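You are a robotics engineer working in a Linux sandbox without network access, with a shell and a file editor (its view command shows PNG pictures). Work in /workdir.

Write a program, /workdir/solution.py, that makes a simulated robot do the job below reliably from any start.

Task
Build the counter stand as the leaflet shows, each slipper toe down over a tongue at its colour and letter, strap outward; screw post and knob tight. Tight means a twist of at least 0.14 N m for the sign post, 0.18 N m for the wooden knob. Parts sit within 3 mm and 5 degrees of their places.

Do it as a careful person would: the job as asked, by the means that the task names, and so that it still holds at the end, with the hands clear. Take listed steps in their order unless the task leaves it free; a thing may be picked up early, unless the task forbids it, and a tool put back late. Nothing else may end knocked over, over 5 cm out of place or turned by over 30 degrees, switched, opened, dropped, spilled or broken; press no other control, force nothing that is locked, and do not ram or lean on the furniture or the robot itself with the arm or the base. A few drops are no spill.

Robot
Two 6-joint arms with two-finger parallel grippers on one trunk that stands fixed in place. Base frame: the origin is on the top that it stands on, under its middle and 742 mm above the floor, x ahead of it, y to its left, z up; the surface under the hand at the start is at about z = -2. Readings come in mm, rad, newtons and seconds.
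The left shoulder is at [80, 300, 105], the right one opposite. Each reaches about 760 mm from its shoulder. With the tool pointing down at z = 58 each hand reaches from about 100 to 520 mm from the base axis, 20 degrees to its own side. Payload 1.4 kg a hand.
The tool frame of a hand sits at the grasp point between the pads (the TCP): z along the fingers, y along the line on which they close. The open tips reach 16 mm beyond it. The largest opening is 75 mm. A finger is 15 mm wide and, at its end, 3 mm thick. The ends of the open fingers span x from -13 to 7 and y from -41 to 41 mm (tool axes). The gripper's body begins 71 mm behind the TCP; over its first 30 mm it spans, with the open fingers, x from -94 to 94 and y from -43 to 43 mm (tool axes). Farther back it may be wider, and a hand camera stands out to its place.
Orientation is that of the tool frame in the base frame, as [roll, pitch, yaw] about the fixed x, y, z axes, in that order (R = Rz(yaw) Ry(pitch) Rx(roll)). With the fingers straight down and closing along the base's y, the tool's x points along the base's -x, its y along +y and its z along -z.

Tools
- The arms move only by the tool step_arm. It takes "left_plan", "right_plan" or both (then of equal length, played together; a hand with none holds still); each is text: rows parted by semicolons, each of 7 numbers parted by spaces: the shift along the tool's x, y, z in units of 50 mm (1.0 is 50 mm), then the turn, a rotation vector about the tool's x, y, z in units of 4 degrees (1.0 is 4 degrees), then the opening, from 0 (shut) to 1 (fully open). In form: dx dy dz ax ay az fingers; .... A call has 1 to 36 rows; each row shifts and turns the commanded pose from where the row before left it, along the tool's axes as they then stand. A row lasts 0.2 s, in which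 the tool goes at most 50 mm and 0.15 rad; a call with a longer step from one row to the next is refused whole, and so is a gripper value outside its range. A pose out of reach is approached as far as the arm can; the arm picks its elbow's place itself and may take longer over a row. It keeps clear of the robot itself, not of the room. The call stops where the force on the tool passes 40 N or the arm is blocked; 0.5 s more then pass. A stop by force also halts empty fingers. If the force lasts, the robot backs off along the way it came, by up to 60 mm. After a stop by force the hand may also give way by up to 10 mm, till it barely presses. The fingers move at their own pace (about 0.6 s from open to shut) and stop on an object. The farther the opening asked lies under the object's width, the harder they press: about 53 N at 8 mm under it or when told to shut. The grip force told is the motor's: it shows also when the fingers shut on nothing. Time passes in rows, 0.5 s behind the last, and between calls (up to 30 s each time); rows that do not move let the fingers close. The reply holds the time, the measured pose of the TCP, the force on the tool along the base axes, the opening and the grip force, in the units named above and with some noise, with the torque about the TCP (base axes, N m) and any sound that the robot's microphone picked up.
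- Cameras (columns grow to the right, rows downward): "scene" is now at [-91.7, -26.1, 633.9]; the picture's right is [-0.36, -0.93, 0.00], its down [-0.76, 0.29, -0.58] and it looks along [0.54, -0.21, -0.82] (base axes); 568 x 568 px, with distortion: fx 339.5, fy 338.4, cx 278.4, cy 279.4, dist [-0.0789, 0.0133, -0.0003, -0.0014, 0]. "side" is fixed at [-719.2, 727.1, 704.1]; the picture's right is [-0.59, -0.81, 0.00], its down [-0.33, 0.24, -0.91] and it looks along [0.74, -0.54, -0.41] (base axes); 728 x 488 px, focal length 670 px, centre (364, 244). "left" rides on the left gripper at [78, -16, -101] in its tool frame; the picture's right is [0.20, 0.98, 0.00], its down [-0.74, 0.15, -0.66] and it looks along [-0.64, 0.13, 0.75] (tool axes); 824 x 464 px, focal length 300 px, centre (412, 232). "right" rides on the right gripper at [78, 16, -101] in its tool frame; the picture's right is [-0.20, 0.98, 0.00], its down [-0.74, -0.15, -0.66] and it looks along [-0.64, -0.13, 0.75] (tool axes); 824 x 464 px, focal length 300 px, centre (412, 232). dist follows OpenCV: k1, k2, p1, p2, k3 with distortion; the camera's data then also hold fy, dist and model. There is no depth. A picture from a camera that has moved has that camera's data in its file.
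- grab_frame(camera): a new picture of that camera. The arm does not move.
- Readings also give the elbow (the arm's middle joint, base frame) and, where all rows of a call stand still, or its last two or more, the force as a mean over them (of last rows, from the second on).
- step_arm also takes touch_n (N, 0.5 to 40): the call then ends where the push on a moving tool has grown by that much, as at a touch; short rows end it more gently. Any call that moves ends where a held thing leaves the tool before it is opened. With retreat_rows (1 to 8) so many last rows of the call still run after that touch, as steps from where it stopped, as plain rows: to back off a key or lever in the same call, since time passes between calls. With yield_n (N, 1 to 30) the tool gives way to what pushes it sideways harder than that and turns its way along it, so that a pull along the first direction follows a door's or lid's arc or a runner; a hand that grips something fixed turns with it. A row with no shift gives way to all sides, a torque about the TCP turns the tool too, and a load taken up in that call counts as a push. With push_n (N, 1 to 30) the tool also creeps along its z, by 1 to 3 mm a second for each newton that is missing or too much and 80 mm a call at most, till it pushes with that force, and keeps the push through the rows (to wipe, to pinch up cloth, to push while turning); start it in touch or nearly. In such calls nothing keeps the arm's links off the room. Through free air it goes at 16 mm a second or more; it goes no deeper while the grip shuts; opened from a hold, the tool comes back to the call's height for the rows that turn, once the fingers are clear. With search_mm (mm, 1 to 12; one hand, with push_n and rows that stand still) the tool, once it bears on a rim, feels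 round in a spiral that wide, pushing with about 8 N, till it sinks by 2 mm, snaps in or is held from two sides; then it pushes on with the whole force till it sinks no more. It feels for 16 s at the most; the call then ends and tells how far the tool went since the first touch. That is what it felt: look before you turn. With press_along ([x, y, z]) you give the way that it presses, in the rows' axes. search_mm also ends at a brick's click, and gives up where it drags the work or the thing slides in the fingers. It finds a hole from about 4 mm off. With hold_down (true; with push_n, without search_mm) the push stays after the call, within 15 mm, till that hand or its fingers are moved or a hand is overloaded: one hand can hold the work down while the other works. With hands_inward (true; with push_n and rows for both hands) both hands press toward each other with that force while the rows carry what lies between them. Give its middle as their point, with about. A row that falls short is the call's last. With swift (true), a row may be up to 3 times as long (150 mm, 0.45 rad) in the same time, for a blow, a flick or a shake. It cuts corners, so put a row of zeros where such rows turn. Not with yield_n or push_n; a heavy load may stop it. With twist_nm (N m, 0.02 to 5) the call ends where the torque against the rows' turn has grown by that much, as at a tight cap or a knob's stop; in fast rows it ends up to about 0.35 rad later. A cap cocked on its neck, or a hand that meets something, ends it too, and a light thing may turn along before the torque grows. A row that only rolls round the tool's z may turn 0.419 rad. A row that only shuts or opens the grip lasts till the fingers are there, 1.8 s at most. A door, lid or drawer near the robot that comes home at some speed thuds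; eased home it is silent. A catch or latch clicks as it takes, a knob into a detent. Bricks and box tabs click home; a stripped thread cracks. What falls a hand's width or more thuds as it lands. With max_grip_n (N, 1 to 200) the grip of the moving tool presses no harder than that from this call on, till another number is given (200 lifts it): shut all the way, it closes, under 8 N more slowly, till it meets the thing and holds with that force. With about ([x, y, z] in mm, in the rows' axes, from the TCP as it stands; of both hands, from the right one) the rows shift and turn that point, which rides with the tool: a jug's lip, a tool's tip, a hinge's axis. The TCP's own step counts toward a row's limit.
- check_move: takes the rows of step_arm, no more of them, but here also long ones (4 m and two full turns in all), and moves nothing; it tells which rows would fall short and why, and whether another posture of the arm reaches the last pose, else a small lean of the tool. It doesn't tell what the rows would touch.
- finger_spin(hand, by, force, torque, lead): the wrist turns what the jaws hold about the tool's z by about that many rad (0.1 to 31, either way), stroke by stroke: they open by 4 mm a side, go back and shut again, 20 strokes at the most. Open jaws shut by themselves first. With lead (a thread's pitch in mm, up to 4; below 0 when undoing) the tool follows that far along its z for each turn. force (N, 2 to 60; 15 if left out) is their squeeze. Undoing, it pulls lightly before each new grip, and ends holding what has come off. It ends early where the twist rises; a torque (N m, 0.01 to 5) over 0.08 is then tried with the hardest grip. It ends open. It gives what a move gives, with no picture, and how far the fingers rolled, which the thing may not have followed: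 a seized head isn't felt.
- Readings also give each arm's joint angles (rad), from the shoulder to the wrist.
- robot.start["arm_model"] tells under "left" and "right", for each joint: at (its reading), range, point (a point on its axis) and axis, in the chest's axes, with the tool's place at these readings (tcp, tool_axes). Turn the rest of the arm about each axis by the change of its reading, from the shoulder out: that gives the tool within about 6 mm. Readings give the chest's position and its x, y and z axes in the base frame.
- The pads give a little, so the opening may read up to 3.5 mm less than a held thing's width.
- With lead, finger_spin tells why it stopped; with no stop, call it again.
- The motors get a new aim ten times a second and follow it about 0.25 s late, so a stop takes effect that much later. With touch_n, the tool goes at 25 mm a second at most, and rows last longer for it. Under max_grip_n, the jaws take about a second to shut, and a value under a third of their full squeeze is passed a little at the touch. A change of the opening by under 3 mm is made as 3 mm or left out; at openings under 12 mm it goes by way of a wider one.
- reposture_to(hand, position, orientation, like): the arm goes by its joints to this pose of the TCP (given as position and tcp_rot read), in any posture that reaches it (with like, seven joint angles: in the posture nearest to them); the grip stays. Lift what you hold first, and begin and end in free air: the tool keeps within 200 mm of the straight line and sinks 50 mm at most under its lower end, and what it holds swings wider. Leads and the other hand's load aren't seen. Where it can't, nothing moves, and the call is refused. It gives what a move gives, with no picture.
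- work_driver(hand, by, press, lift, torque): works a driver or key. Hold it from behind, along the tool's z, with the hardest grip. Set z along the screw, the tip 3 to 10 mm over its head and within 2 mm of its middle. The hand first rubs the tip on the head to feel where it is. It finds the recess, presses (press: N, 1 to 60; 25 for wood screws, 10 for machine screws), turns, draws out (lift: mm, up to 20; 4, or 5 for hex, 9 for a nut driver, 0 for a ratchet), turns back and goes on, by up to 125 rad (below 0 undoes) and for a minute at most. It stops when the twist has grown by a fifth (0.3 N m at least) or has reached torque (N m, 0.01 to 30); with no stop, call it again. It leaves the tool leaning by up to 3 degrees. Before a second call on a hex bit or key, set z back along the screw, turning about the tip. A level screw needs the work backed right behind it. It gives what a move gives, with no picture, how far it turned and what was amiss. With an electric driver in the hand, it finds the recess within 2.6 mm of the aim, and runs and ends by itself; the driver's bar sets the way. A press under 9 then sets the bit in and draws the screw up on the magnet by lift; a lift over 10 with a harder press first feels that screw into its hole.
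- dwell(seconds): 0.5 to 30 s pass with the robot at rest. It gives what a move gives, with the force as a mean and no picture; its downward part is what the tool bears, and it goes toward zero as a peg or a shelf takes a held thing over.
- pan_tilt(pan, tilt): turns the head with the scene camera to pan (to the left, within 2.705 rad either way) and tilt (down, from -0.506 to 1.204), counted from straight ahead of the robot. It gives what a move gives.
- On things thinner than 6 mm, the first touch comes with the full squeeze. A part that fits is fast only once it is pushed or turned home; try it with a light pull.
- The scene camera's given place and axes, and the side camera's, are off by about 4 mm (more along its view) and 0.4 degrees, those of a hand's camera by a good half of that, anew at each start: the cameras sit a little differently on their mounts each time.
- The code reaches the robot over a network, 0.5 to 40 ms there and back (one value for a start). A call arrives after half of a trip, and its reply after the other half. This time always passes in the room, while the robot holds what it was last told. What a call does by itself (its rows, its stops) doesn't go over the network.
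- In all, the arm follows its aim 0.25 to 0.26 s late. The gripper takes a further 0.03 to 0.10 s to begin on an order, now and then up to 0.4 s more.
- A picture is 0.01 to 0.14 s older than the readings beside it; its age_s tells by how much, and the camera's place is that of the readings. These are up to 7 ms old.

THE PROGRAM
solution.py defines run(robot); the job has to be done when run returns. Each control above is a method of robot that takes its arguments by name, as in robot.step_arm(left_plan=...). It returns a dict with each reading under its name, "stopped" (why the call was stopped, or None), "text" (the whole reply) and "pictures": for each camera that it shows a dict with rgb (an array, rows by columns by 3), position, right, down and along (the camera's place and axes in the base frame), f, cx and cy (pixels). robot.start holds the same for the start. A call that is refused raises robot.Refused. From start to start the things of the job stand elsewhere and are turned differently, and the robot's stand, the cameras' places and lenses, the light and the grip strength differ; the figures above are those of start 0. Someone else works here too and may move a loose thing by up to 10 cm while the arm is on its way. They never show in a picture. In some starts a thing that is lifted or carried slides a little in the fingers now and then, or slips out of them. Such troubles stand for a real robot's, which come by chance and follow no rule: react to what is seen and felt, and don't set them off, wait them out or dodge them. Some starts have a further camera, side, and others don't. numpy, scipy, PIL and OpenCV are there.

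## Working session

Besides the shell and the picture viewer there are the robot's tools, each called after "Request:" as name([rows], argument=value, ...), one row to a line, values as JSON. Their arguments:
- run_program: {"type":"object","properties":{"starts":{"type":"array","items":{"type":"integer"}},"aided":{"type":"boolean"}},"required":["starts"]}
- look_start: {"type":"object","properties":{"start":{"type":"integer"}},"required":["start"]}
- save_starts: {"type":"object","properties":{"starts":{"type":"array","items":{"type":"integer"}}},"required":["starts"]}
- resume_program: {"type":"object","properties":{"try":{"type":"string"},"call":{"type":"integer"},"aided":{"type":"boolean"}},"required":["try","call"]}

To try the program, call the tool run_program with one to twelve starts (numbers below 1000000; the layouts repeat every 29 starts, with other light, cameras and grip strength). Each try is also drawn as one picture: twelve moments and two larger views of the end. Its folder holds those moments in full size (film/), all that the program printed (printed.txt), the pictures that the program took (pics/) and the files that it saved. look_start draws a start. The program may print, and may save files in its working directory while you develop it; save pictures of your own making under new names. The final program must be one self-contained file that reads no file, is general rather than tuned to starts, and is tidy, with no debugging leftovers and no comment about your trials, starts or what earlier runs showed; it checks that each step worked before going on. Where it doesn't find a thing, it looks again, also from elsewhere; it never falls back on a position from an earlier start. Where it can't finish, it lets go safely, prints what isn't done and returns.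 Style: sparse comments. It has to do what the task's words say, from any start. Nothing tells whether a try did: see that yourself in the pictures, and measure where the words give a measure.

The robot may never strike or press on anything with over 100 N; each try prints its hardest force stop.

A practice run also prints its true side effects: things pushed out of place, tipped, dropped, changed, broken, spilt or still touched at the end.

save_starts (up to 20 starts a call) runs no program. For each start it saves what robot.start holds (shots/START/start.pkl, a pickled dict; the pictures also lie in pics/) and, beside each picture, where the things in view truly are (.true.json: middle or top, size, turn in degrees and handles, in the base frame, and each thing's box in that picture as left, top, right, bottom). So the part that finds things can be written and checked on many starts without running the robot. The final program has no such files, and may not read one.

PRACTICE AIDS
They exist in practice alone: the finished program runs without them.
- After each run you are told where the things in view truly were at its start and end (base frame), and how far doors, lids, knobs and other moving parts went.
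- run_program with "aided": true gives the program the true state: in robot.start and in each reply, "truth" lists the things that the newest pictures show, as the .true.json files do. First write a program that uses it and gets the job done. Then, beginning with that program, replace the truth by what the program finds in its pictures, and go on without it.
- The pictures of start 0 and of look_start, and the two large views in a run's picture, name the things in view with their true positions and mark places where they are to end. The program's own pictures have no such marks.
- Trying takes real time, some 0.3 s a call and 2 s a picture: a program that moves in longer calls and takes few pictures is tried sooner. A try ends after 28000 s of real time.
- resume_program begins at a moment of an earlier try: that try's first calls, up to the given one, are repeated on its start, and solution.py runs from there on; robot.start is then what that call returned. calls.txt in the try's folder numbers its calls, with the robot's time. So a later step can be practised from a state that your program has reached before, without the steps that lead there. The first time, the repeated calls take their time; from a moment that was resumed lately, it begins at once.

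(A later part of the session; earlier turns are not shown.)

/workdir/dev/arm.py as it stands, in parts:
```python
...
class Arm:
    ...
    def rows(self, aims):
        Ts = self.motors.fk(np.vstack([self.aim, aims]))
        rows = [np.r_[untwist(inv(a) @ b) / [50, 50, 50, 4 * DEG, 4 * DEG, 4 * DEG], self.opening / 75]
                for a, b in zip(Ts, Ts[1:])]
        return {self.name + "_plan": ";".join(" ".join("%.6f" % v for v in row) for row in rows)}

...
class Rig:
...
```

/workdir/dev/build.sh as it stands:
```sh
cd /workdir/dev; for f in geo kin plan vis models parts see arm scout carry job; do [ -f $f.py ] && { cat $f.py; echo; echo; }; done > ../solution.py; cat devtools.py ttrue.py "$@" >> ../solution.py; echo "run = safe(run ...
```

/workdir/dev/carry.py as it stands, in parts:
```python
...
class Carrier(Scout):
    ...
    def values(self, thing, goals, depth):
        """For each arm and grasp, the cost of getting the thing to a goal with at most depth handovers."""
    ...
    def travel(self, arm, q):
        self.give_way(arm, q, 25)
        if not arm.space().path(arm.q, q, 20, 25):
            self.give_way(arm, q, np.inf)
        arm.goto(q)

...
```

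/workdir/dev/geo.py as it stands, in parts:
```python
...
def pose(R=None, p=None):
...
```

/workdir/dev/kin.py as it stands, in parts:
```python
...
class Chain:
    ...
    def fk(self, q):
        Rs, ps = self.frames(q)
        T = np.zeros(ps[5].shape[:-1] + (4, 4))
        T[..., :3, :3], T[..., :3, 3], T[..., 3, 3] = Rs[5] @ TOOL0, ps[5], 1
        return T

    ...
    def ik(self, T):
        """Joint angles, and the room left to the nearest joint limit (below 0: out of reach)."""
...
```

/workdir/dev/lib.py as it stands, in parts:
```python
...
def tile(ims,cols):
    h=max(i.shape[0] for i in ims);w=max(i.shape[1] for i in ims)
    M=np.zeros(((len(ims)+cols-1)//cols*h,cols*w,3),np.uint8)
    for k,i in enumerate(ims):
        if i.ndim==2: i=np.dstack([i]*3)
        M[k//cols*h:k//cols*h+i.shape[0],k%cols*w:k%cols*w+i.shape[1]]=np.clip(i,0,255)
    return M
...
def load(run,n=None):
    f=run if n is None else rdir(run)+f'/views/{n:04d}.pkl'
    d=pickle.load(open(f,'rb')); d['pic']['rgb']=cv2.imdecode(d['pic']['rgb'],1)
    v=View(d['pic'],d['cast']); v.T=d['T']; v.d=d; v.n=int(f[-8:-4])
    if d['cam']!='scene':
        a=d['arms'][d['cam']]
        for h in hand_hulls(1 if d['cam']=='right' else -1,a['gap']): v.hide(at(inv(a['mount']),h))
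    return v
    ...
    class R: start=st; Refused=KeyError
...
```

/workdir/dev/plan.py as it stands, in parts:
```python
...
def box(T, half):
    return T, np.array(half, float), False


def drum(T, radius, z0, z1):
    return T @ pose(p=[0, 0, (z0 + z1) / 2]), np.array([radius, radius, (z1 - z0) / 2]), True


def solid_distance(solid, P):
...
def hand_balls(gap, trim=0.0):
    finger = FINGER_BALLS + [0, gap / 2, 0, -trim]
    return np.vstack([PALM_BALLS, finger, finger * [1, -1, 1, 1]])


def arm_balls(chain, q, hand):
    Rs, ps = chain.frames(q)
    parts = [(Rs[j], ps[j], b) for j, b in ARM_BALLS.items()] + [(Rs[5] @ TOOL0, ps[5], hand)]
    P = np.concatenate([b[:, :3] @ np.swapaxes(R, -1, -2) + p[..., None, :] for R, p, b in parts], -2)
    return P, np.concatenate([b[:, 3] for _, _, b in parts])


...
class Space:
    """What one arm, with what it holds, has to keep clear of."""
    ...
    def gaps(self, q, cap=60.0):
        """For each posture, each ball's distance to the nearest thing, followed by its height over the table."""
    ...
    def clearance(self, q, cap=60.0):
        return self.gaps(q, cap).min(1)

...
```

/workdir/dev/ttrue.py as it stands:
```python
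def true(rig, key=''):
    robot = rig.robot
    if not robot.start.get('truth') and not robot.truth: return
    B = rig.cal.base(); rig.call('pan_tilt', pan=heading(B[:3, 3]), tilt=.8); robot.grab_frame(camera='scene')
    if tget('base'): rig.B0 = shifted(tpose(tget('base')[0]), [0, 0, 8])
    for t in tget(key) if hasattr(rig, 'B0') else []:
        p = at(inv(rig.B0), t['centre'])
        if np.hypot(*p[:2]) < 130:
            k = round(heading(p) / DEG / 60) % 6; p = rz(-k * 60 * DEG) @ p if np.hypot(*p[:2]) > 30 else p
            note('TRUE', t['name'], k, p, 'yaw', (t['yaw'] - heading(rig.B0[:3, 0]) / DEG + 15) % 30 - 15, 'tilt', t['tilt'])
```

```bash
cd /workdir/dev && sed -n 105,216p arm.py && cat kin.py | sed -n 1,70p && cat devtools.py | head -90 && cat t15.py lg.sh
```

```text
    def learn(self, way, load, off):
        for j in np.flatnonzero(way):
            h, P = np.array([-way[j], -way[j] * abs(load[j]), load[j], 1]), self.P[j]
            P[3, 3] += 0.0004 ** 2
            gain = P @ h / (h @ P @ h + 0.003 ** 2)
            self.x[j] += gain * np.clip(off[j] - h @ self.x[j], -0.01, 0.01)
            P -= np.outer(gain, h @ P)


class Arm:
    SAG = np.array([0, 0.6, 0.5, 5.7, 3.0, 0]) * 1e-3
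    PLAY = np.array([2.5, 0.6, 0.4, 0.4, 0.8, 0.6]) * 1e-3
    STIFFNESS = np.array([80, 80, 80, 10, 10, 10]) * 1e3

    def __init__(self, rig, name):
        self.rig, self.name, self.chain, self.motors = rig, name, Chain(name), Chain(name)
        self.slot, self.drive = 0 if name == "left" else len(Calibration.ARM), Drive()
        self.slack, self.held, self.cast, self.opening = np.zeros(6), None, None, 75.0
        self.read(rig.robot.start)
        self.aim, self.last = self.reading.copy(), self.reading.copy()
        self.blank = View(rig.robot.start["pictures"][name])
        self.told_mount = inv(self.motors.fk(self.reading)) @ self.blank.told
        self.set_limits()

    def read(self, reply):
        T = pose(Rot.from_euler("xyz", reply[self.name + "_tcp_rot"]).as_matrix(), reply[self.name + "_position"])
        s = self.motors.side
        q = (np.delete(reply[self.name + "_joint angles"], 2) - [0, 0, 0, 0, np.pi / 2, 0]) * [s, 1, 1, 1, -s, s]
        F, w = self.motors.fk(q), np.array([0.01, 0.01, 0.01, 1.5, 1.5, 1.5])
        J, miss = self.motors.jac(q) * w[:, None], np.r_[T[:3, 3] - F[:3, 3], rotvec(T[:3, :3] @ F[:3, :3].T)] * w
        self.reading = q + np.linalg.solve(J.T @ J + np.eye(6), J.T @ miss)
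        self.load = gravity_torque(self.motors, self.reading)
        self.gap, self.squeeze = reply[self.name + "_finger_gap"], reply[self.name + "_finger_force"]
        self.force, self.torque = (np.array(reply[self.name + k]) for k in ("_contact_force", "_torque"))

    def set_limits(self):
        offset = self.rig.cal.part(self, Calibration.OFFSET)
        self.chain.lo = self.motors.lo + np.maximum(offset, -0.02) + [0.02, 0.02, 0.2, 0.02, 0.02, 0.02]
        self.chain.hi = self.motors.hi + np.minimum(offset, 0.02) - 0.02

    def error(self, q, x=None, load=None):
        cal = self.rig.cal
        offset, passing, sag = (cal.part(self, which, x) for which in (cal.OFFSET, cal.PASSING, cal.SAG))
        load = gravity_torque(self.motors, q) if load is None else load
        return offset + passing + (self.SAG + sag) * load + np.tanh(load / 0.05) * [0, 0, 0, 0, 0.0015, 0]

    def mount(self, x=None):
        return self.told_mount @ twist(self.rig.cal.part(self, Calibration.MOUNT, x))

    def stance(self, x=None):
        cal = self.rig.cal
        return shifted(twist(cal.part(self, cal.STANCE, x)), self.chain.foot + cal.part(self, cal.SHIFT, x))

    @property
    def q(self):
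        return self.reading + self.slack + self.error(self.reading, None, self.load)

    def tool(self, x=None):
        T = self.motors.fk(self.reading + self.slack + self.error(self.reading, x, self.load))
        return self.stance(x) @ shifted(T, -self.chain.foot)

    T = property(tool)

    def camera(self, x=None):
        return self.tool(x) @ self.mount(x)

    @property
    def other(self):
        return self.rig.arms[self.name == "left"]

    def body(self):
        hand = hand_balls(self.gap)
        return np.vstack([hand, self.held.balls(self.held.grip)]) if self.held else hand

    def balls(self, q=None):
        P, r = arm_balls(self.chain, self.q if q is None else q, self.body())
        return P.reshape(-1, 3), np.resize(wary(r), P.size // 3)

    def space(self, hand=None, ignore=(), alone=False):
        solids = [s for name, group in self.rig.solids().items() if name not in ignore for s in group]
        solids.append(drum(pose(p=self.other.chain.foot), 60, -20, 170))
        return Space(self.chain, self.body() if hand is None else hand, solids, None if alone else self.other.balls(),
                     self.rig.floor)

    def rows(self, aims):
        Ts = self.motors.fk(np.vstack([self.aim, aims]))
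        rows = [np.r_[untwist(inv(a) @ b) / [50, 50, 50, 4 * DEG, 4 * DEG, 4 * DEG], self.opening / 75]
                for a, b in zip(Ts, Ts[1:])]
        return {self.name + "_plan": ";".join(" ".join("%.6f" % v for v in row) for row in rows)}

    def allowed(self, aims):
        aims = np.clip(aims, self.motors.lo, self.motors.hi)[::-1][::len(aims) // 36 + 1][::-1]
        return "short by" not in self.rig.robot.check_move(**self.rows(aims))["text"]

    def send(self, aims, rest=1, **options):
        """Play motor aims as rows; tells why the arm stopped, if it did."""
        aims = np.clip(np.reshape(aims, (-1, 6)), self.motors.lo, self.motors.hi)
        steps = [self.aim]
        for aim in aims:
            steps += self.split(steps[-1], aim)
        steps = steps[1:] + steps[-1:] * rest
        for i in range(0, len(steps), 36):
            part = np.array(steps[i:i + 36])
            reply = self.rig.call("step_arm", **self.rows(part), **options)
            stop = reply["stopped"] or ("out of reach" if "out of reach" in reply["text"] else None)
            self.aim = part[-1]
            if "commanded pose is now the measured" in reply["text"]:
                self.aim = self.reading.copy()
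            elif stop:
                self.anchor()
            self.track(part[:0] if stop else part)
# Kinematics. Joints are counted alike for both arms: yaw, shoulder, elbow, wrist pitch, wrist yaw, roll.

TOOL0 = np.array([[0, 0, 1], [0, 1, 0], [-1, 0, 0.0]])
LINKS = np.array([[20, 0, 105], [0, 0, 264], [245, 0, 60], [74, 0, 0], [0, 0, 0], [166.3, 0, -44]], float)
AXIS = (2, 1, 1, 1, 2, 0)
ZERO = np.array([0, 0, np.pi / 2, 0, 0, 0])


def spin(k, a):
    R = np.zeros(a.shape + (3, 3))
    i, j = (k + 1) % 3, (k + 2) % 3
    R[..., k, k] = 1
    R[..., i, i] = R[..., j, j] = np.cos(a)
    R[..., j, i] = np.sin(a)
    R[..., i, j] = -R[..., j, i]
    return R


class Chain:
    def __init__(self, name):
        self.side = 1 if name == "right" else -1
        self.foot = np.array([60.0, -300.0 * self.side, 0.0])
        self.stance = pose(p=self.foot)
        self.lo = np.array([-2.58, -1.535, 0.3, -1.535, -1.535, -2.059])
        self.hi = np.array([2.58, 2.059, 3.0, 1.535, 1.535, 2.059])

    def frames(self, q):
        """Axes of each link and place of its far end; q may be a stack of postures."""
        q = np.asarray(q, float) - ZERO
        R, p, Rs, ps = self.stance[:3, :3], self.stance[:3, 3], [], []
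        for j in range(6):
            R = R @ spin(AXIS[j], q[..., j])
            p = p + R @ LINKS[j]
            Rs.append(R)
            ps.append(p)
        return Rs, ps

    def fk(self, q):
        Rs, ps = self.frames(q)
        T = np.zeros(ps[5].shape[:-1] + (4, 4))
        T[..., :3, :3], T[..., :3, 3], T[..., 3, 3] = Rs[5] @ TOOL0, ps[5], 1
        return T

    def jac(self, q):
        Rs, ps = self.frames(q)
        roots = [self.foot] + ps[:5]
        return np.array([np.r_[cross(Rs[j][:, AXIS[j]], ps[5] - roots[j]), Rs[j][:, AXIS[j]]] for j in range(6)]).T

    def ik(self, T):
        """Joint angles, and the room left to the nearest joint limit (below 0: out of reach)."""
        T = inv(self.stance) @ T
        R = T[..., :3, :3] @ TOOL0.T
        w = T[..., :3, 3] - R @ LINKS[5]
        yaw, r = np.arctan2(w[..., 1], w[..., 0]), np.hypot(w[..., 0], w[..., 1])
        R = spin(2, -yaw) @ R
        swing = np.arcsin(np.clip(R[..., 1, 0], -1, 1))
        pitch = np.arctan2(-R[..., 2, 0], R[..., 0, 0])
        roll = np.arctan2(-R[..., 1, 2], R[..., 1, 1])
        x, z = r - 20 - 74 * np.cos(pitch), w[..., 2] - 105 + 74 * np.sin(pitch)
        d, a, b = np.hypot(x, z), 264.0, np.hypot(245, 60)
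        c = (d * d - a * a - b * b) / (2 * a * b)
        bend = np.arccos(np.clip(c, -1, 1))
        q2 = np.arctan2(x, z) - np.arctan2(b * np.sin(bend), a + b * np.cos(bend))
        q3 = bend + np.arctan2(60, 245)
        q = np.stack([yaw, q2, q3, wrap(pitch + np.pi / 2 - q2 - q3), swing, roll], -1)
        room = np.minimum(self.room(q), (r - 60) / 200)
        return q, np.where(np.abs(c) > 1, np.minimum(room, 1 - np.abs(c)), room)

    def room(self, q):
        return np.minimum(q - self.lo, self.hi - q).min(-1)

# ---- development only ----
import pickle, os, time, traceback
_LOG = open('log.txt', 'w'); _RIG = []
def _f(x):
    if isinstance(x, np.ndarray): return '[' + ' '.join(('%.1f' if np.abs(x).max() > 1.01 else '%.2f') % v for v in x.ravel()) + ']'
    if isinstance(x, (float, np.floating)): return '%.2f' % x
    return str(x)
def note(*a):
    if a[0] == 'TROUBLE' and _RIG: checkpoint(_RIG[0])
    _LOG.write('%6.1f ' % (_RIG[0].reply['time_s'] if _RIG else 0) + ' '.join(map(_f, a)) + '\n'); _LOG.flush()
class _Count:
    def __init__(s, r): s._r = r; s.n = 0; s.truth = r.start.get('truth'); s.start = r.start; s.Refused = r.Refused
    def __getattr__(s, k):
        f = getattr(s._r, k)
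        def g(**a):
            s.n += 1
            r = f(**a)
            if r.get('truth'): s.truth = r['truth']
            for key in r:
                if key not in s.start and not any(w in key for w in ('mean force', 'joints allow', 'taken', 'truth', 'in reach')): note('   reply:', key, r[key])
            return r
        return g
_init = Rig.__init__
def _init2(self, robot, pics=None):
    robot = _Count(robot)
    if pics: robot.start = dict(robot.start, pictures={k: dict(p, rgb=np.full(p['rgb'], 99, np.uint8)) for k, p in pics.items()})
    _init(self, robot); _RIG[:] = [self]; os.makedirs('views', exist_ok=True); self.tag = ''
Rig.__init__ = _init2
def _record(self, view, pic, arm):
    n = view.n = self.robot.n
    p = dict(pic); p['rgb'] = cv2.imencode('.jpg', p['rgb'], [cv2.IMWRITE_JPEG_QUALITY, 98, cv2.IMWRITE_JPEG_SAMPLING_FACTOR, cv2.IMWRITE_JPEG_SAMPLING_FACTOR_444])[1]
    pickle.dump(dict(pic=p, T=view.T, cam=arm.name if arm else 'scene', base=self.cal.base(), tag=self.tag, truth=self.robot.truth, cast=arm.cast if arm else None,
        arms={a.name: dict(T=a.T, q=a.q, mount=a.mount(), gap=a.gap) for a in self.arms},
        things={k: dict(T=t.T, grip=t.grip, hand=t.hand.name if t.hand else None, foot=getattr(t, 'foot', None)) for k, t in self.things.items()}), open('views/%04d.pkl' % n, 'wb'))
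    note('  pic', n, arm.name if arm else 'scene', self.tag)
Rig.record = _record
def tget(n): return [t for t in _RIG[0].robot.truth if n in t['name']]
def tpose(t): return pose(rz(t['yaw'] * DEG), t['centre'])
def safe(f):
    def g(robot):
        try: f(robot)
        except BaseException:
            t = traceback.format_exc(); note(t); print('CRASH', t[-400:])
    return g
_send = Arm.send; _SENDS = open('sends.pkl', 'wb')
def _send2(self, aims, rest=1, **o):
    a0, r0 = self.aim.copy(), self.reading.copy()
    r = _send(self, aims, rest, **o)
    pickle.dump(dict(arm=self.name, n=self.rig.robot.n, a0=a0, r0=r0, aims=np.array(aims), aim=self.aim, reading=self.reading, F=self.force, M=self.torque, o=o, stop=r, text=self.rig.reply['text'], gap=self.gap), _SENDS); _SENDS.flush()
    return r
Arm.send = _send2

def _state(o, skip): return {k: v for k, v in vars(o).items() if k not in skip}
def checkpoint(rig, label=''):
    d = dict(cal=vars(rig.cal), rig=_state(rig, ('robot', 'cal', 'arms', 'things', 'reply', 'resting', 'views')),
             arms=[dict(_state(a, ('rig', 'chain', 'motors', 'drive', 'blank', 'held')), drive=vars(a.drive)) for a in rig.arms],
             things={k: dict(_state(t, ('outline', 'hand', 'hands', 'grasps', 'widths', 'costs', 'pieces', 'points', 'bulk', 'cloud', 'kinds', 'misses')), kind=type(t).__name__, seats={o.name: T for o, T in t.seats.items()}, hand=t.hand and t.hand.name) for k, t in rig.things.items()})
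    pickle.dump(d, open('cp%d.pkl' % rig.robot.n, 'wb')); note('CHECKPOINT', rig.robot.n, label)
def restore(robot):
    import base64, zlib
    d = pickle.loads(zlib.decompress(base64.b64decode(_CP))); rig = Rig(robot, d['pics']); rig.robot.n = d['n']; rig.robot.truth = rig.robot.truth or []
    vars(rig.cal).update(d['cal']); vars(rig).update(d['rig'])
    for a, s in zip(rig.arms, d['arms']): vars(a.drive).update(s.pop('drive')); vars(a).update(s); a.set_limits(); a.chain.stance = a.stance(); note('restored', a.name, (a.reading - (a.read(robot.start) or a.reading)) * 1000)
    for k, s in d['things'].items():
        kind, hand = s.pop('kind'), s.pop('hand')
        t = rig.things[k]; seats = s.pop('seats'); s.pop('misses', 0)
        vars(t).update(s)
        if kind == 'Slipper': t.wear(t.foot)
        if kind == 'Rack': t.fill({rig.things[n]: T for n, T in seats.items()})
        if hand: t.hand = rig.arms[hand == 'right']; t.hand.held = t
    return rig
def lie(job, k, T):
    s = 1 if PLACES[k][1] == 'R' else -1
    D = inv(job.hanging(k, 0) @ pose(p=[0, -82, -20.7])) @ T
    c, toe, r = at(D, [0, 0, 24]) - [0, 0, 24], at(D, [0, 82, 10]) - [0, 82, 10], rotvec(D[:3, :3]) / DEG
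    return 'mid %.1f %.1f toe %.1f %.1f up %.1f lean %.1f %.1f yaw %.1f' % (c[0] * s, c[2], toe[0] * s, toe[2], -toe[1], r[2] * s, -r[0], r[1] * s)
def truek(job, k):
    rig = job.rig
    if not rig.robot.truth: return ''
    if tget('base'): rig.B0 = shifted(tpose(tget('base')[0]), [0, 0, 8])
    out = []
    for t in (tget('slipper') + tget('tongue')) * hasattr(rig, 'B0'):
        p = rz(-k * 60 * DEG) @ at(inv(rig.B0), t['centre'])
        if np.hypot(p[0] - 85, p[1]) < 30: out.append('%.1f %.1f t%d' % (p[1] * (1 if k % 2 else -1), p[0] - (85.3 if 'slipper' in t['name'] else 82), t['tilt']))
    return ' | '.join(out)
def run(robot):
    rig = restore(robot) if '_CP' in globals() else Rig(robot)
    job = Job(rig); done = getattr(rig, 'done', 0); th = rig.things
    job.tongues, job.slippers = ({k: th[n] for k, n in d.items()} for d in getattr(rig, 'jobstate', ({}, {})))
    for i, (name, step, a) in enumerate(job.steps()):
        if i < done: continue
        rig.tag, rig.done, rig.jobstate = name, i, [{k: t.name for k, t in d.items()} for d in (job.tongues, job.slippers)]
        checkpoint(rig, '%s cpu %d' % (name, time.process_time()))
        reason = job.attempt(step, a)
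        if i > 5 and i != 7: true(rig, name.split()[1] if i > 13 or i == 6 else name.split()[3])
        if reason: print('STOP', name, reason); break
    job.clear_hands(); note('END'); true(rig)
# sh lg.sh RUN [t0 t1]
for r in /workdir/runs/$1; do echo $r; awk -v a=${2:-0} -v b=${3:-99999} '$1+0>=a && $1+0<=b' $r/log.txt | grep -v " pic \| base \| sight \| settle \|restored\|reply: stopped\| watch \| seek \| lean \| foot \| mount \| leaflet \| bring " | sed "s,; the commanded pose is now the measured one,,; s,(.* hand): ,," | cut -c1-150 | grep -v "^   *File\|^      "; done
```

```bash
cd /workdir/runs && grep -n "check_move" 039_start72/calls.txt | tail -2 | cut -c1-300; ls 039_start72; grep -h "reply:" 039_start72/log.txt | tail -3 | cut -c1-700; grep -h "reply:" 039_start65/log.txt | tail -3 | cut -c1-700; cat 039*/log.txt | grep "reply:" | grep -o "the arm would[a-z' ]*\|because[a-z' ]*" | sort | uniq -c
```

```text
533:533 909.5 s check_move
536:536 915.9 s check_move
calls.txt
cp0.pkl
cp127.pkl
cp155.pkl
cp187.pkl
cp218.pkl
cp249.pkl
cp281.pkl
cp335.pkl
cp368.pkl
cp422.pkl
cp500.pkl
cp505.pkl
cp510.pkl
cp515.pkl
cp520.pkl
cp525.pkl
cp530.pkl
cp95.pkl
film
film.png
log.txt
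pics
printed.txt
sends.pkl
solution.py
views
 906.5    reply: right hand would fall short row 24 (row 24: the arm would meet the robot's body; short by 5.0 mm and 0.017 rad; no clear posture reaches the last pose from here; it does with the tool turned by [0.384, 0.14, 0.332] rad about the base axes)
 906.5    reply: right hand would fall short row 21 (row 21: the arm would meet the robot's body; short by 3.0 mm and 0.035 rad; no clear posture reaches the last pose from here; it does with the tool turned by [0.384, 0.122, 0.332] rad about the base axes)
 906.5    reply: right hand would fall short row 21 (row 21: the arm would meet the robot's body; short by 3.0 mm and 0.035 rad; no clear posture reaches the last pose from here; it does with the tool turned by [0.384, 0.122, 0.332] rad about the base axes)
1777.0    reply: left hand would fall short row 2, 3, 4 (row 2: the arm would meet the robot's body; short by 4.0 mm and 0.035 rad; no clear posture reaches the last pose from here)
1777.0    reply: left hand would fall short row 2, 3, 4 (row 2: the arm would meet the robot's body; short by 4.0 mm and 0.035 rad; no clear posture reaches the last pose from here)
1777.0    reply: left hand would fall short row 2, 3, 4 (row 2: the arm would meet the robot's body; short by 4.0 mm and 0.035 rad; no clear posture reaches the last pose from here)
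      1 the arm would meet the other arm
     42 the arm would meet the robot's body
```

```bash
cd /workdir/dev && cat > t20.py <<'EOF'
def run(robot):
    import re
    rig = Rig(robot); rng = np.random.default_rng(int(abs(robot.start['left_position'][2]) * 1000)); out = []
    t0 = time.time()
    for it in range(500):
        arm = rig.arms[it % 2]; ch = arm.motors; s = -ch.side
        space = Space(ch, hand_balls(75), [x for g in rig.fixed.values() for x in g], None, -30)
        while True:
            n = 3000
            T = np.tile(np.eye(4), (n, 1, 1)); T[:, :3, :3] = Rot.random(n, rng).as_matrix()
            T[:, :3, 3] = rng.uniform([40, -300, 0], [300, 600, 330], (n, 3)) * [1, s, 1] if it % 4 < 2 else rng.uniform([60, -300, 0], [300, 200, 200], (n, 3)) * [1, s, 1]
            q, room = ch.ik(T); q = q[(room > 0.05) & (T[:, 2, 2] < 0.3)]
            c = space.gaps(q)[:, :-len(space.hand) - 16].min(1); q = q[(c < 0) & (c > -25)]
            found = None
            for b in q[:10]:
                A = b + rng.normal(size=(60, 6)) * [0.15, 0.15, 0.15, 0.2, 0.2, 0.2]
                A = A[(ch.ik(ch.fk(A))[1] > 0.05) & (ch.room(A) > 0.05)]
                if not len(A): continue
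                A = A[space.clearance(A) > 45]
                for a in A[np.argsort(travel(A, b))][:3]:
                    way = np.vstack([np.linspace(arm.aim, a, 19)[1:], np.linspace(a, b, 19)[1:]])
                    if space.clearance(way[:18]).min() > 40 and ch.ik(ch.fk(way))[1].min() > 0.02: found = way; break
                if found is not None: break
            if found is not None: break
        try: text = robot.check_move(**arm.rows(found))['text']
        except robot.Refused as e: text = 'REFUSED ' + str(e)
        out.append((arm.name, found, text))
    pickle.dump(out, open('probe.pkl', 'wb')); print(time.time() - t0)
EOF
sh build.sh t20.py
```

```text
(no output)
```

Request:
run_program(starts=[0,1], aided=true)

```text
start 0: the program ran to its end; ended at 20 s after 500 calls; force stops 0; side effects: none; picture: runs/040_start0/film.png
truly, at the start (base frame, mm): stand base middle [394.0, -194.0, 18.0], turned -82.0 degrees; small orange right-foot slipper middle [388.0, -584.0, 22.0], turned -14.0 degrees; small orange left-foot slipper middle [428.0, 163.0, 22.0], turned -172.0 degrees; small purple right-foot slipper middle [150.0, 161.0, 22.0], turned 86.0 degrees; small purple left-foot slipper middle [573.0, -595.0, 22.0], turned 173.0 degrees; small teal right-foot slipper middle [220.0, -543.0, 22.0], turned -2.0 degrees; small teal left-foot slipper middle [297.0, 160.0, 22.0], turned 177.0 degrees; wooden tongue middle [272.0, 7.0, 64.0], turned -93.0 degrees; wooden tongue middle [306.0, 5.0, 64.0], turned -93.0 degrees; wooden tongue middle [346.0, 2.0, 64.0], turned -93.0 degrees; wooden tongue middle [392.0, 0.0, 64.0], turned -93.0 degrees; wooden tongue middle [432.0, -3.0, 64.0], turned -93.0 degrees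; wooden tongue middle [466.0, -5.0, 64.0], turned -93.0 degrees; stand sign middle [202.0, -306.0, 23.0], turned -88.0 degrees; sign post middle [516.0, -383.0, 138.0], turned -85.0 degrees; wooden knob middle [323.0, -389.0, 12.0], turned 174.0 degrees
truly, at the end (base frame, mm): stand base middle [394.0, -194.0, 18.0], turned -82.0 degrees; small orange right-foot slipper middle [388.0, -584.0, 22.0], turned -14.0 degrees; small orange left-foot slipper middle [428.0, 163.0, 22.0], turned -172.0 degrees; small purple right-foot slipper middle [150.0, 161.0, 22.0], turned 86.0 degrees; small purple left-foot slipper middle [573.0, -595.0, 22.0], turned 173.0 degrees; small teal right-foot slipper middle [220.0, -543.0, 22.0], turned -2.0 degrees; small teal left-foot slipper middle [297.0, 160.0, 22.0], turned 177.0 degrees; wooden tongue middle [272.0, 7.0, 64.0], turned -93.0 degrees; wooden tongue middle [306.0, 5.0, 64.0], turned -93.0 degrees; wooden tongue middle [346.0, 2.0, 64.0], turned -93.0 degrees; wooden tongue middle [392.0, 0.0, 64.0], turned -93.0 degrees; wooden tongue middle [432.0, -3.0, 64.0], turned -93.0 degrees; wooden tongue middle [466.0, -5.0, 64.0], turned -93.0 degrees; stand sign middle [202.0, -306.0, 23.0], turned -88.0 degrees; sign post middle [516.0, -383.0, 138.0], turned -85.0 degrees; wooden knob middle [323.0, -389.0, 12.0], turned 174.0 degrees
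72.91336679458618

start 1: the program ran to its end; ended at 14 s after 500 calls; force stops 0; side effects: none; picture: runs/040_start1/film.png
truly, at the start (base frame, mm): stand base middle [402.0, 194.0, 11.0], turned 11.0 degrees; small orange right-foot slipper middle [387.0, -178.0, 15.0], turned -23.0 degrees; small orange left-foot slipper middle [394.0, 549.0, 15.0], turned 179.0 degrees; small purple right-foot slipper middle [42.0, 567.0, 15.0], turned -154.0 degrees; small purple left-foot slipper middle [590.0, -61.0, 15.0], turned 14.0 degrees; small teal right-foot slipper middle [231.0, -197.0, 15.0], turned -21.0 degrees; small teal left-foot slipper middle [234.0, 571.0, 15.0], turned -175.0 degrees; wooden tongue middle [135.0, 380.0, 57.0], turned -89.0 degrees; wooden tongue middle [169.0, 381.0, 57.0], turned -89.0 degrees; wooden tongue middle [209.0, 381.0, 57.0], turned -89.0 degrees; wooden tongue middle [255.0, 382.0, 57.0], turned -89.0 degrees; wooden tongue middle [295.0, 383.0, 57.0], turned -89.0 degrees; wooden tongue middle [329.0, 384.0, 57.0], turned -89.0 degrees; stand sign middle [156.0, 1.0, 16.0], turned 61.0 degrees; sign post middle [449.0, -10.0, 131.0], turned -81.0 degrees; wooden knob middle [159.0, 97.0, 5.0], turned 61.0 degrees
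truly, at the end (base frame, mm): stand base middle [402.0, 194.0, 11.0], turned 11.0 degrees; small orange right-foot slipper middle [387.0, -178.0, 15.0], turned -23.0 degrees; small orange left-foot slipper middle [394.0, 549.0, 15.0], turned 179.0 degrees; small purple right-foot slipper middle [42.0, 567.0, 15.0], turned -154.0 degrees; small purple left-foot slipper middle [590.0, -61.0, 15.0], turned 14.0 degrees; small teal right-foot slipper middle [231.0, -197.0, 15.0], turned -21.0 degrees; small teal left-foot slipper middle [234.0, 571.0, 15.0], turned -175.0 degrees; wooden tongue middle [135.0, 380.0, 57.0], turned -89.0 degrees; wooden tongue middle [169.0, 381.0, 57.0], turned -89.0 degrees; wooden tongue middle [209.0, 381.0, 57.0], turned -89.0 degrees; wooden tongue middle [255.0, 382.0, 57.0], turned -89.0 degrees; wooden tongue middle [295.0, 383.0, 57.0], turned -89.0 degrees; wooden tongue middle [329.0, 384.0, 57.0], turned -89.0 degrees; stand sign middle [156.0, 1.0, 16.0], turned 61.0 degrees; sign post middle [449.0, -10.0, 131.0], turned -81.0 degrees; wooden knob middle [159.0, 97.0, 5.0], turned 61.0 degrees
69.58286452293396
```

```bash
cd /workdir/dev && cat > p1.py <<'EOF'
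from lib import *
import re, pickle, collections
D = []
for s in (0, 1): D += pickle.load(open('../runs/040_start%d/probe.pkl' % s, 'rb'))
fixed = {"mast": [drum(pose(), 62, -20, 130), drum(pose(p=[-45, 0, 0]), 65, 130, 800)], "plates": [box(pose(p=[61, y, 0]), [43, 80, 18]) for y in (-265, 265)]}
cnt = collections.Counter(); R = []
for name, way, text in D:
    m = re.search(r"\(row (\d+): ([^;]*); short by ([\d.]+) mm and ([\d.]+)", text)
    cnt[m.group(2) if m else text[:60] if 'REFUSED' in text else 'ok'] += 1
    R.append((name, way, (int(m.group(1)) - 1, m.group(2), float(m.group(3))) if m else None))
if __name__ == '__main__':
  print(cnt)
  L = []
  for name, way, m in R:
    if not m or 'body' not in m[1]: continue
    ch = Chain(name); hand = hand_balls(75)
    P, r = arm_balls(ch, way[m[0]], hand)
    parts = {'low': fixed['mast'][0], 'up': fixed['mast'][1], 'plate': fixed['plates'][name == 'left'], 'col': drum(pose(p=ch.foot), 70, -20, 150)}
    d = {k: solid_distance(v, P) - r for k, v in parts.items()}
    d['col'][:16] = 999
    d['own'] = np.r_[np.full(16, 999), (np.linalg.norm(P[16:, None] - P[None, :5], axis=-1) - r[:5]).min(1) - r[16:]]
    k = min(d, key=lambda k: d[k].min())
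    L.append((d[k].min(), k, d[k].argmin(), m[0], m[2], P[d[k].argmin()].round()))
  L.sort(key=lambda l: -l[0])
  print(len(L))
  for l in L[:45]: print('%.1f' % l[0], *l[1:])
  for k in ('low', 'up', 'plate', 'col', 'own'): print(k, np.percentile([l[0] for l in L if l[1] == k] or [0], [0, 10, 50, 90, 100]).round(), sum(l[1] == k for l in L))
EOF
python3 p1.py
```

```text
Counter({'ok': 680, "the arm would meet the robot's body": 172, 'the arm would meet the other arm': 148})
172
77.7 plate 0 26 6.0 [ 75. 257. 141.]
75.1 plate 0 25 6.0 [ 78. 255. 138.]
70.2 low 12 27 9.0 [172. -23. 141.]
58.7 low 12 20 4.0 [141.  -2. 193.]
51.6 up 7 24 4.0 [112.  56. 327.]
48.6 low 11 28 8.0 [151.  15. 136.]
46.0 low 44 25 4.0 [ 82.  93. 141.]
42.0 col 60 21 10.0 [  48. -428.   54.]
41.0 up 7 26 6.0 [ 98. -63. 333.]
39.2 low 12 22 5.0 [138.  27. 149.]
37.0 up 7 25 4.0 [ 98. -52. 329.]
36.1 col 44 23 3.0 [109. 413.  72.]
35.6 low 12 23 3.0 [110.   1. 191.]
33.8 up 6 25 6.0 [103. -16. 312.]
30.9 low 12 32 4.0 [131.  34. 131.]
30.2 low 11 35 5.0 [128.  19. 153.]
29.6 up 6 34 4.0 [ 99.  -8. 273.]
28.7 low 12 32 6.0 [125.  24. 157.]
27.5 col 29 23 5.0 [ -25. -387.  131.]
27.4 col 42 24 7.0 [118. 393.  63.]
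23.6 low 11 32 6.0 [127.   2. 125.]
23.0 low 10 30 5.0 [125.  -5. 129.]
16.8 low 12 34 5.0 [121.   2. 112.]
15.9 up 7 29 11.0 [ 85.  12. 338.]
15.4 up 10 31 7.0 [ 75.   6. 259.]
13.8 col 28 29 5.0 [117. 391.  36.]
13.8 low 28 30 5.0 [60. 79. 84.]
13.8 col 28 29 5.0 [  87. -196.   63.]
13.1 col 44 29 5.0 [ 139. -239.  115.]
12.6 col 56 29 3.0 [ 78. 204. 114.]
12.5 up 6 30 5.0 [ 82.  -5. 301.]
11.3 col 44 29 6.0 [ 57. 398. 103.]
10.9 col 29 30 7.0 [  13. -394.   58.]
9.6 col 28 33 7.0 [116. 213.  58.]
9.0 up 9 29 6.0 [ 68.   7. 299.]
9.0 col 60 28 6.0 [155. 316. 108.]
8.6 col 16 30 9.0 [ 15. 405. 150.]
8.3 plate 52 31 6.0 [116. 191.  25.]
7.8 col 28 33 6.0 [152. 257. 102.]
6.9 plate 23 33 7.0 [124. 182.  36.]
6.0 col 28 29 8.0 [118. 382.  28.]
6.0 col 44 30 9.0 [ 29. 387. 127.]
5.8 col 56 29 4.0 [ 108. -223.  126.]
5.7 col 16 31 5.0 [ 150. -233.  143.]
5.4 low 12 32 11.0 [104. -20. 147.]
low [-22. -17.  -2.  39.  70.] 42
up [-17. -13.   3.  37.  52.] 20
plate [-21.  -9.  -2.  55.  78.] 14
col [-24. -17.  -7.  11.  42.] 83
own [-21. -19. -11.  -1.   1.] 13
```

```bash
cd /workdir/dev && cat > p2.py <<'EOF'
from p1 import *
np.set_printoptions(precision=2, suppress=True, linewidth=200)
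L = []
for name, way, m in R:
    if not m or 'body' not in m[1]: continue
    ch = Chain(name); hand = hand_balls(75)
    P, r = arm_balls(ch, way[m[0]], hand)
    parts = {'low': fixed['mast'][0], 'up': fixed['mast'][1], 'plate': fixed['plates'][name == 'left'], 'oplate': fixed['plates'][name != 'left'], 'col': drum(pose(p=ch.foot), 70, -20, 150), 'ocol': drum(pose(p=ch.foot * [1, -1, 1]), 60, -20, 170)}
    d = {k: solid_distance(v, P) - r for k, v in parts.items()}
    d['col'][:16] = 999
    d['own'] = np.r_[np.full(16, 999), (np.linalg.norm(P[16:, None] - P[None, :5], axis=-1) - r[:5]).min(1) - r[16:]]
    k = min(d, key=lambda k: d[k].min())
    T = ch.fk(way[m[0]]); M = [1, -ch.side, 1]
    L.append((d[k].min(), k, d[k].argmin(), name[0], m[2], (P[d[k].argmin()] * M).round(), 'tcp', (T[:3, 3] * M).round(), T[:3, 2] * M, way[m[0]]))
L.sort(key=lambda l: -l[0])
for l in L[:32]: print('%.1f' % l[0], *l[1:])
EOF
python3 p2.py
```

```text
42.0 col 60 r 10.0 [ 48. 428.  54.] tcp [ 74. 524.  38.] [ 0.51  0.43 -0.74] [-2.2  -0.27  2.73  0.61  0.73  1.83]
37.9 oplate 46 r 4.0 [  84. -198.   60.] tcp [  77. -157.   65.] [-0.78 -0.37 -0.51] [ 1.27  0.56  1.54  0.82  1.02 -1.46]
36.1 col 44 l 3.0 [109. 413.  72.] tcp [206. 392.  66.] [ 0.49 -0.68 -0.54] [ 1.4   0.3   2.33  1.33 -0.65 -0.91]
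27.5 col 29 r 5.0 [-25. 387. 131.] tcp [ 52. 443.  37.] [ 0.23 -0.07 -0.97] [-1.64 -0.27  2.41  1.08  0.22 -0.94]
27.4 col 42 l 7.0 [118. 393.  63.] tcp [185. 386.  61.] [ 0.45 -0.71 -0.54] [ 1.45  0.35  2.32  1.35 -0.56 -0.73]
21.5 ocol 60 r 4.0 [ 141. -244.  155.] tcp [ 161. -256.   58.] [-0.01 -0.82 -0.58] [ 1.42  0.54  1.75 -0.09  0.13 -1.05]
17.9 ocol 50 l 6.0 [  99. -227.   68.] tcp [ 135. -242.   56.] [-0.65 -0.69 -0.33] [-1.18  0.72  1.52  0.03 -1.03  0.39]
16.2 ocol 50 r 4.0 [ 112. -238.  127.] tcp [ 108. -213.   95.] [-0.51 -0.82 -0.27] [ 1.31  0.36  2.13 -0.53  0.78 -1.26]
13.8 col 28 l 5.0 [117. 391.  36.] tcp [247. 359.  30.] [ 0.7  -0.32 -0.64] [ 0.83 -0.53  2.72  0.6  -0.82  0.95]
13.8 low 28 r 5.0 [ 60. -79.  84.] tcp [ 121. -194.   53.] [ 0.08 -0.67 -0.74] [1.37 0.42 1.78 0.21 0.05 0.69]
13.8 col 28 r 5.0 [ 87. 196.  63.] tcp [195. 121.  37.] [ 0.68 -0.17 -0.71] [ 1.32 -0.4   2.61  0.49 -0.67  0.48]
13.3 oplate 28 r 6.0 [ 118. -186.   52.] tcp [ 248. -201.   83.] [ 0.86 -0.37 -0.37] [ 1.41  0.49  1.8  -0.08 -0.91  1.14]
13.3 ocol 46 l 9.0 [  89. -228.   55.] tcp [ 121. -238.   79.] [-0.57 -0.81 -0.08] [-1.24  0.6   2.03 -0.91 -0.94  0.65]
13.1 col 44 r 5.0 [139. 239. 115.] tcp [198. 248.  36.] [-0.03  0.63 -0.77] [ 1.02  0.02  2.4   1.34 -0.31 -1.94]
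12.6 col 56 l 3.0 [ 78. 204. 114.] tcp [110. 162.  60.] [-0.07 -0.19 -0.98] [-1.34 -0.58  2.48  1.07 -0.12  1.02]
11.3 col 44 l 6.0 [ 57. 398. 103.] tcp [ 87. 472.  44.] [ 0.58 -0.   -0.81] [ 2.15 -0.18  2.53  1.16 -0.51 -1.91]
11.1 ocol 50 l 6.0 [ 122. -256.   51.] tcp [ 150. -250.   80.] [-0.19 -0.98  0.04] [-1.35  0.68  2.17 -1.32 -0.41  0.99]
10.9 col 29 r 7.0 [ 13. 394.  58.] tcp [ 89. 500.  29.] [ 0.69  0.32 -0.65] [-1.97 -0.16  2.5   0.75  0.86 -0.78]
9.6 col 28 l 7.0 [116. 213.  58.] tcp [129.  86.  17.] [-0.13 -0.58 -0.8 ] [-0.99 -0.38  2.64  0.41 -0.44  0.32]
9.6 oplate 60 l 5.0 [ 130. -195.   23.] tcp [ 201. -255.   59.] [ 0.09 -1.    0.  ] [-1.36  0.8   2.09 -1.33 -0.12  1.39]
9.0 up 9 l 6.0 [ 68.   7. 299.] tcp [ 142. -227.   72.] [ 0.27 -0.76 -0.6 ] [-1.54  0.47  1.75  0.01  0.25  0.66]
9.0 col 60 l 6.0 [155. 316. 108.] tcp [228. 368.  63.] [ 0.    0.57 -0.82] [-0.38 -0.31  2.55  1.15  0.56  1.78]
8.6 col 16 l 9.0 [ 15. 405. 150.] tcp [151. 457. 134.] [ 0.81  0.44 -0.38] [ 2.19 -0.43  2.71  1.14 -1.16 -0.8 ]
8.3 plate 52 l 6.0 [116. 191.  25.] tcp [131. 153.  12.] [ 0.02  0.25 -0.97] [-1.44 -0.13  2.45  1.07  0.05  1.72]
7.8 col 28 l 6.0 [152. 257. 102.] tcp [108. 143.  47.] [-0.02 -0.5  -0.87] [-1.34 -0.87  2.69  0.82 -0.14  0.88]
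7.0 ocol 40 r 6.0 [ 101. -229.  101.] tcp [ 120. -186.   42.] [ 0.17 -0.07 -0.98] [ 1.42  0.95  0.75  1.35 -0.15  1.12]
7.0 oplate 29 l 7.0 [  63. -173.   47.] tcp [ 196. -167.   58.] [ 0.84 -0.33 -0.44] [-1.52  0.41  1.96  0.06  0.96 -1.62]
6.9 plate 23 l 7.0 [124. 182.  36.] tcp [96. 77. 21.] [-0.69 -0.55 -0.46] [-0.6   0.29  2.61  0.75 -1.01 -1.71]
6.0 col 28 l 8.0 [118. 382.  28.] tcp [229. 456.  31.] [ 0.91  0.08 -0.41] [ 1.41 -0.27  2.79  0.12 -1.08  0.27]
6.0 col 44 l 9.0 [ 29. 387. 127.] tcp [ 48. 455.  56.] [ 0.39 -0.1  -0.92] [ 2.21 -0.25  2.42  1.3  -0.25 -1.89]
5.8 col 56 r 4.0 [108. 223. 126.] tcp [109. 167.  75.] [-0.28 -0.19 -0.94] [ 0.56 -0.38  2.43  1.23  0.32  1.  ]
5.7 col 16 r 5.0 [150. 233. 143.] tcp [ 80. 119.  82.] [-0.26 -0.73 -0.63] [ 0.46 -0.66  2.8   0.86  0.89  1.08]
```

```bash
cd /workdir/dev && cat > p3.py <<'EOF'
from p1 import *
from scipy.spatial import cKDTree
hand = hand_balls(75); OK, BAD = [], []
for name, way, m in R:
    ch = Chain(name); M = [1, -ch.side, 1]
    n = m[0] - 1 if m else 36
    P, r = arm_balls(ch, way[14:n], hand)
    if len(P): OK.append(np.c_[(P[:, 9:] * M).reshape(-1, 3), np.tile(r[9:], len(P))])
    if m and 'body' in m[1]:
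        P, r = arm_balls(ch, way[m[0]], hand); BAD.append(np.c_[P[9:] * M, r[9:]])
OK = np.vstack(OK); OK[:, 1] = np.abs(OK[:, 1])
xs, ys = np.arange(-100, 220, 2.), np.arange(0, 500, 2.)
tiles = []
for z in (30, 60, 90, 120, 150, 200):
    free = np.zeros((len(xs), len(ys), 3), np.uint8)
    for B in BAD:
        for x, y, zz, r in B:
            r += 6
            if abs(zz - z) < r: cv2.circle(free, (int(abs(y) / 2), int((x + 100) / 2)), int(np.sqrt(r * r - (zz - z) ** 2) / 2), (0, 0, 255), -1)
    for x, y, zz, r in OK[np.abs(OK[:, 2] - z) < OK[:, 3]]:
        cv2.circle(free, (int(y / 2), int((x + 100) / 2)), int(np.sqrt(r * r - (zz - z) ** 2) / 2), (255, 255, 255), -1)
    cv2.circle(free, (150, 80), 35, (0, 200, 0)); cv2.circle(free, (0, 50), 31, (0, 200, 0)); cv2.putText(free, str(z), (100, 15), 0, .5, (255, 200, 0))
    tiles.append(cv2.resize(free, None, fx=2, fy=2))
cv2.imwrite('../v/a.jpg', np.vstack([np.hstack(tiles[:3]), np.hstack(tiles[3:])]))
EOF
python3 p3.py; python3 -c "
import cv2
a=cv2.imread('/workdir/start0/pics/000_side.png'); cv2.imwrite('/workdir/v/b.jpg', cv2.resize(a[130:400,150:560],None,fx=2.2,fy=2.2))"
```

```text
(no output)
```

View /workdir/v/a.jpg

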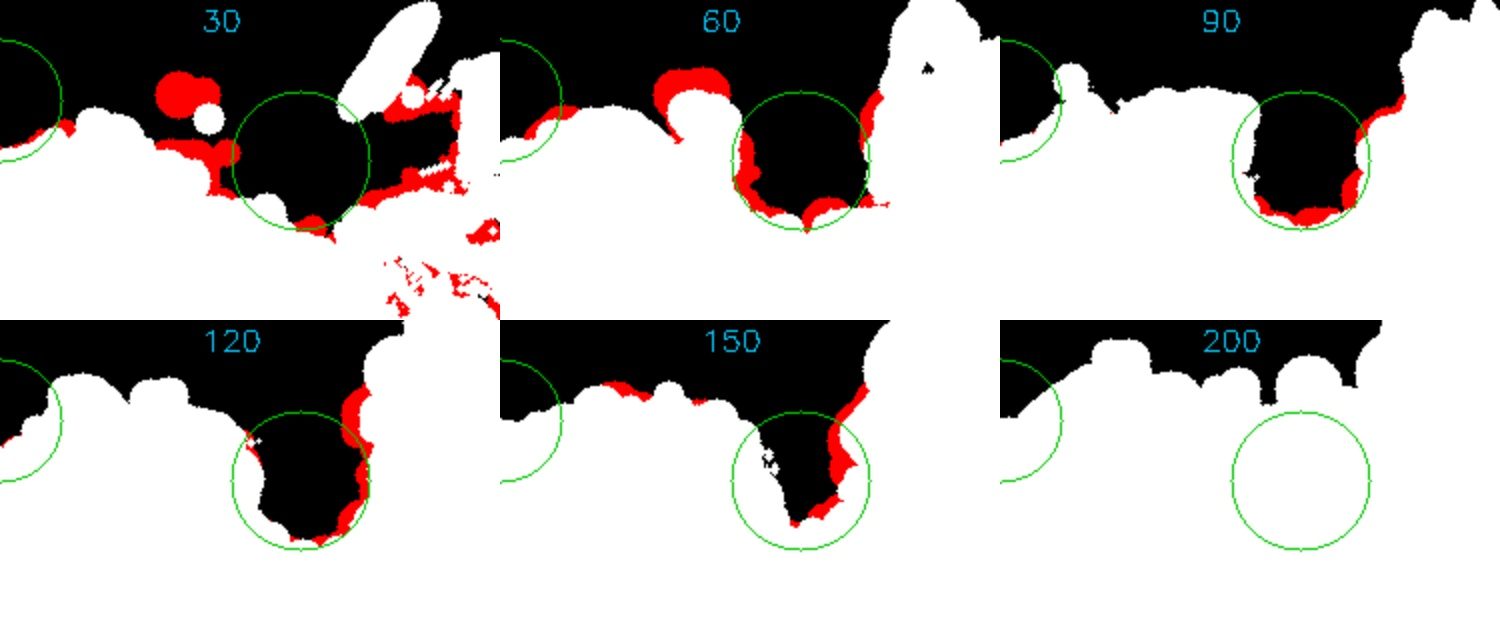

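View /workdir/v/b.jpg

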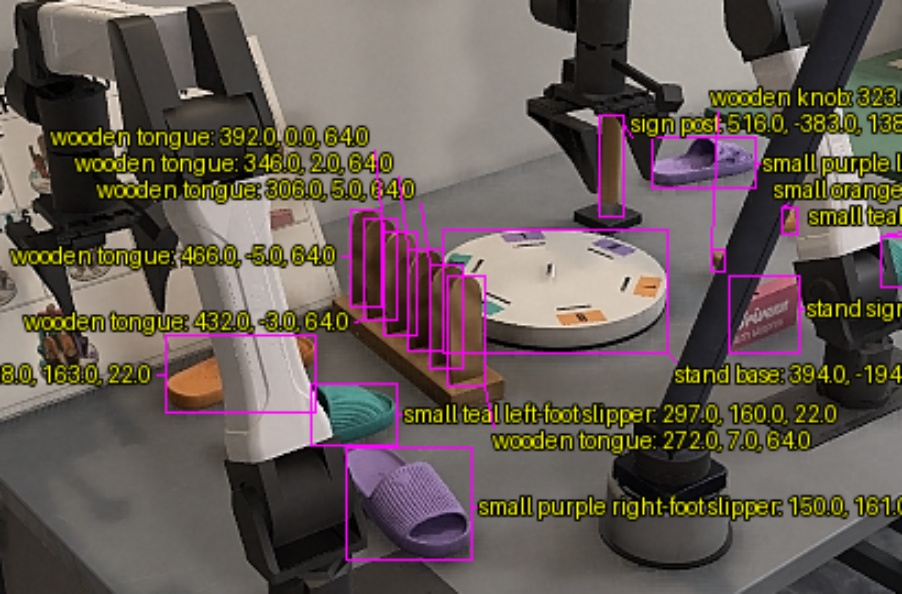

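```bash
cd /workdir/dev && cat > p4.py <<'EOF'
from p1 import *
from scipy.optimize import minimize
np.set_printoptions(precision=1, suppress=True, linewidth=200)
OK, BAD = [], []
for name, way, m in R:
    n = m[0] - 1 if m else 35
    M = [1, 1, 1, 1, 1, 1] if name == 'left' else [-1, 1, 1, 1, -1, -1]
    if n > 19: OK.append(way[n - 1] * M)
    if m and 'body' in m[1]: BAD.append(way[m[0]] * M)
ch = Chain('left'); hand = hand_balls(75)
Po, r = arm_balls(ch, np.array(OK), hand); Pb, _ = arm_balls(ch, np.array(BAD), hand)
def clear(P, x, detail=False):
    A = np.abs(P * [0, 1, 0]) + P * [1, 0, 1]
    col = solid_distance(box(pose(p=[x[0], x[1], 0]), x[2:5]), A) - r; col[:, :9] = 99
    col[:, :16][P[:, :16, 1] > 0] = 99
    pl = solid_distance(box(pose(p=[x[5], x[6], 0]), x[7:10]), A) - r; pl[:, :9] = 99
    lo = solid_distance(box(pose(), [x[10], x[10], x[11]]), P) - r
    up = solid_distance(drum(pose(p=[-45, 0, 0]), x[12], 130, 800), P) - r
    own = (np.linalg.norm(P[:, 16:, None] - P[:, None, :5], axis=-1) - r[:5]).min(2) - r[16:] - x[13]
    d = np.array([a.min(1) for a in (col, pl, lo, up, own)])
    return d if detail else d.min(0)
def cost(x): return 4 * np.maximum(clear(Pb, x) - 2, 0).sum() + np.clip(6 - clear(Po, x), 0, 30).sum() * 0.5
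x = np.array([60, 300, 60, 60, 130, 61, 290, 43, 100, 18, 55, 100, 65, 0.])
x = minimize(cost, x, method='Powell', options=dict(maxiter=4)).x
print(x)
print('bad', np.percentile(clear(Pb, x), [0, 10, 50, 80, 90, 95, 100]), 'ok', np.percentile(clear(Po, x), [0, 5, 10, 25, 50]))
d = clear(Pb, x, True); o = clear(Po, x, True)
for k in range(5): print(k, np.sort(d[k][d.argmin(0) == k])[::-1][:12], np.percentile(o[k], [0, 2, 5]))
EOF
python3 p4.py; sed -n 1,200p lib.py | grep -n "def " 
```

```text
[  53.8  321.    61.1   64.2  131.2   56.3  291.1   39.9   98.    58.5   46.3   77.7 -393.1   -6.8]
bad [-40.3 -15.4  -4.4   2.    5.7  12.6  22.7] ok [-34.5 -10.1  -4.8   3.5  17.4]
0 [22.7 16.7 16.5 13.3 12.8 12.4  9.5  7.7  7.6  5.7  5.   4.2] [-34.5 -14.7  -5.1]
1 [14.6 14.4 13.8  9.2  4.8  2.4  2.   2.   1.7  1.6  1.5  1.3] [-30.6  -7.5   1.1]
2 [13.7 12.   7.4  5.4  5.1  4.   2.   2.   1.8  1.6  0.   0. ] [-15.1  -2.    2.8]
3 [] [437.4 439.3 441.7]
4 [ 7.7  3.   2.4  2.2  2.   1.3  0.7 -3.3 -3.5 -5.2 -5.3 -6.2] [-12.5   1.1   7.3]
7:def save(a,name='a'):
9:def tile(ims,cols):
16:def tget(tr,n): return [t for t in tr if n in t['name']]
17:def tpose(t): return pose(rz(t['yaw']*DEG),t['centre'])
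18:def draw(v,fit=None,k=0,C=None,outline=None,T=None,S=1,img=None,col=(0,255,0)):
22:    def dots(uv,c):
29:def rdir(run): return sorted(glob.glob(f'/workdir/runs/{run}*'),key=len)[0]
30:def load(run,n=None):
38:def tagged(run,tag):
40:def sends(run):
45:def plot(series,w=400,h=260,title=''):
56:def mk(k,s):
61:def placed(v,k):
63:def show(run,ns,names=(),cols=2,name='a',scale=1):
70:def zoom(run,ns,names,centre,half=70,S=4,cols=2,name='a',raw=False):
79:def cpload(run,n): return pickle.load(open(rdir(run)+f'/cp{n}.pkl','rb'))
80:def rigat(run,n):
93:def rigview(run,n,_c={}):
```

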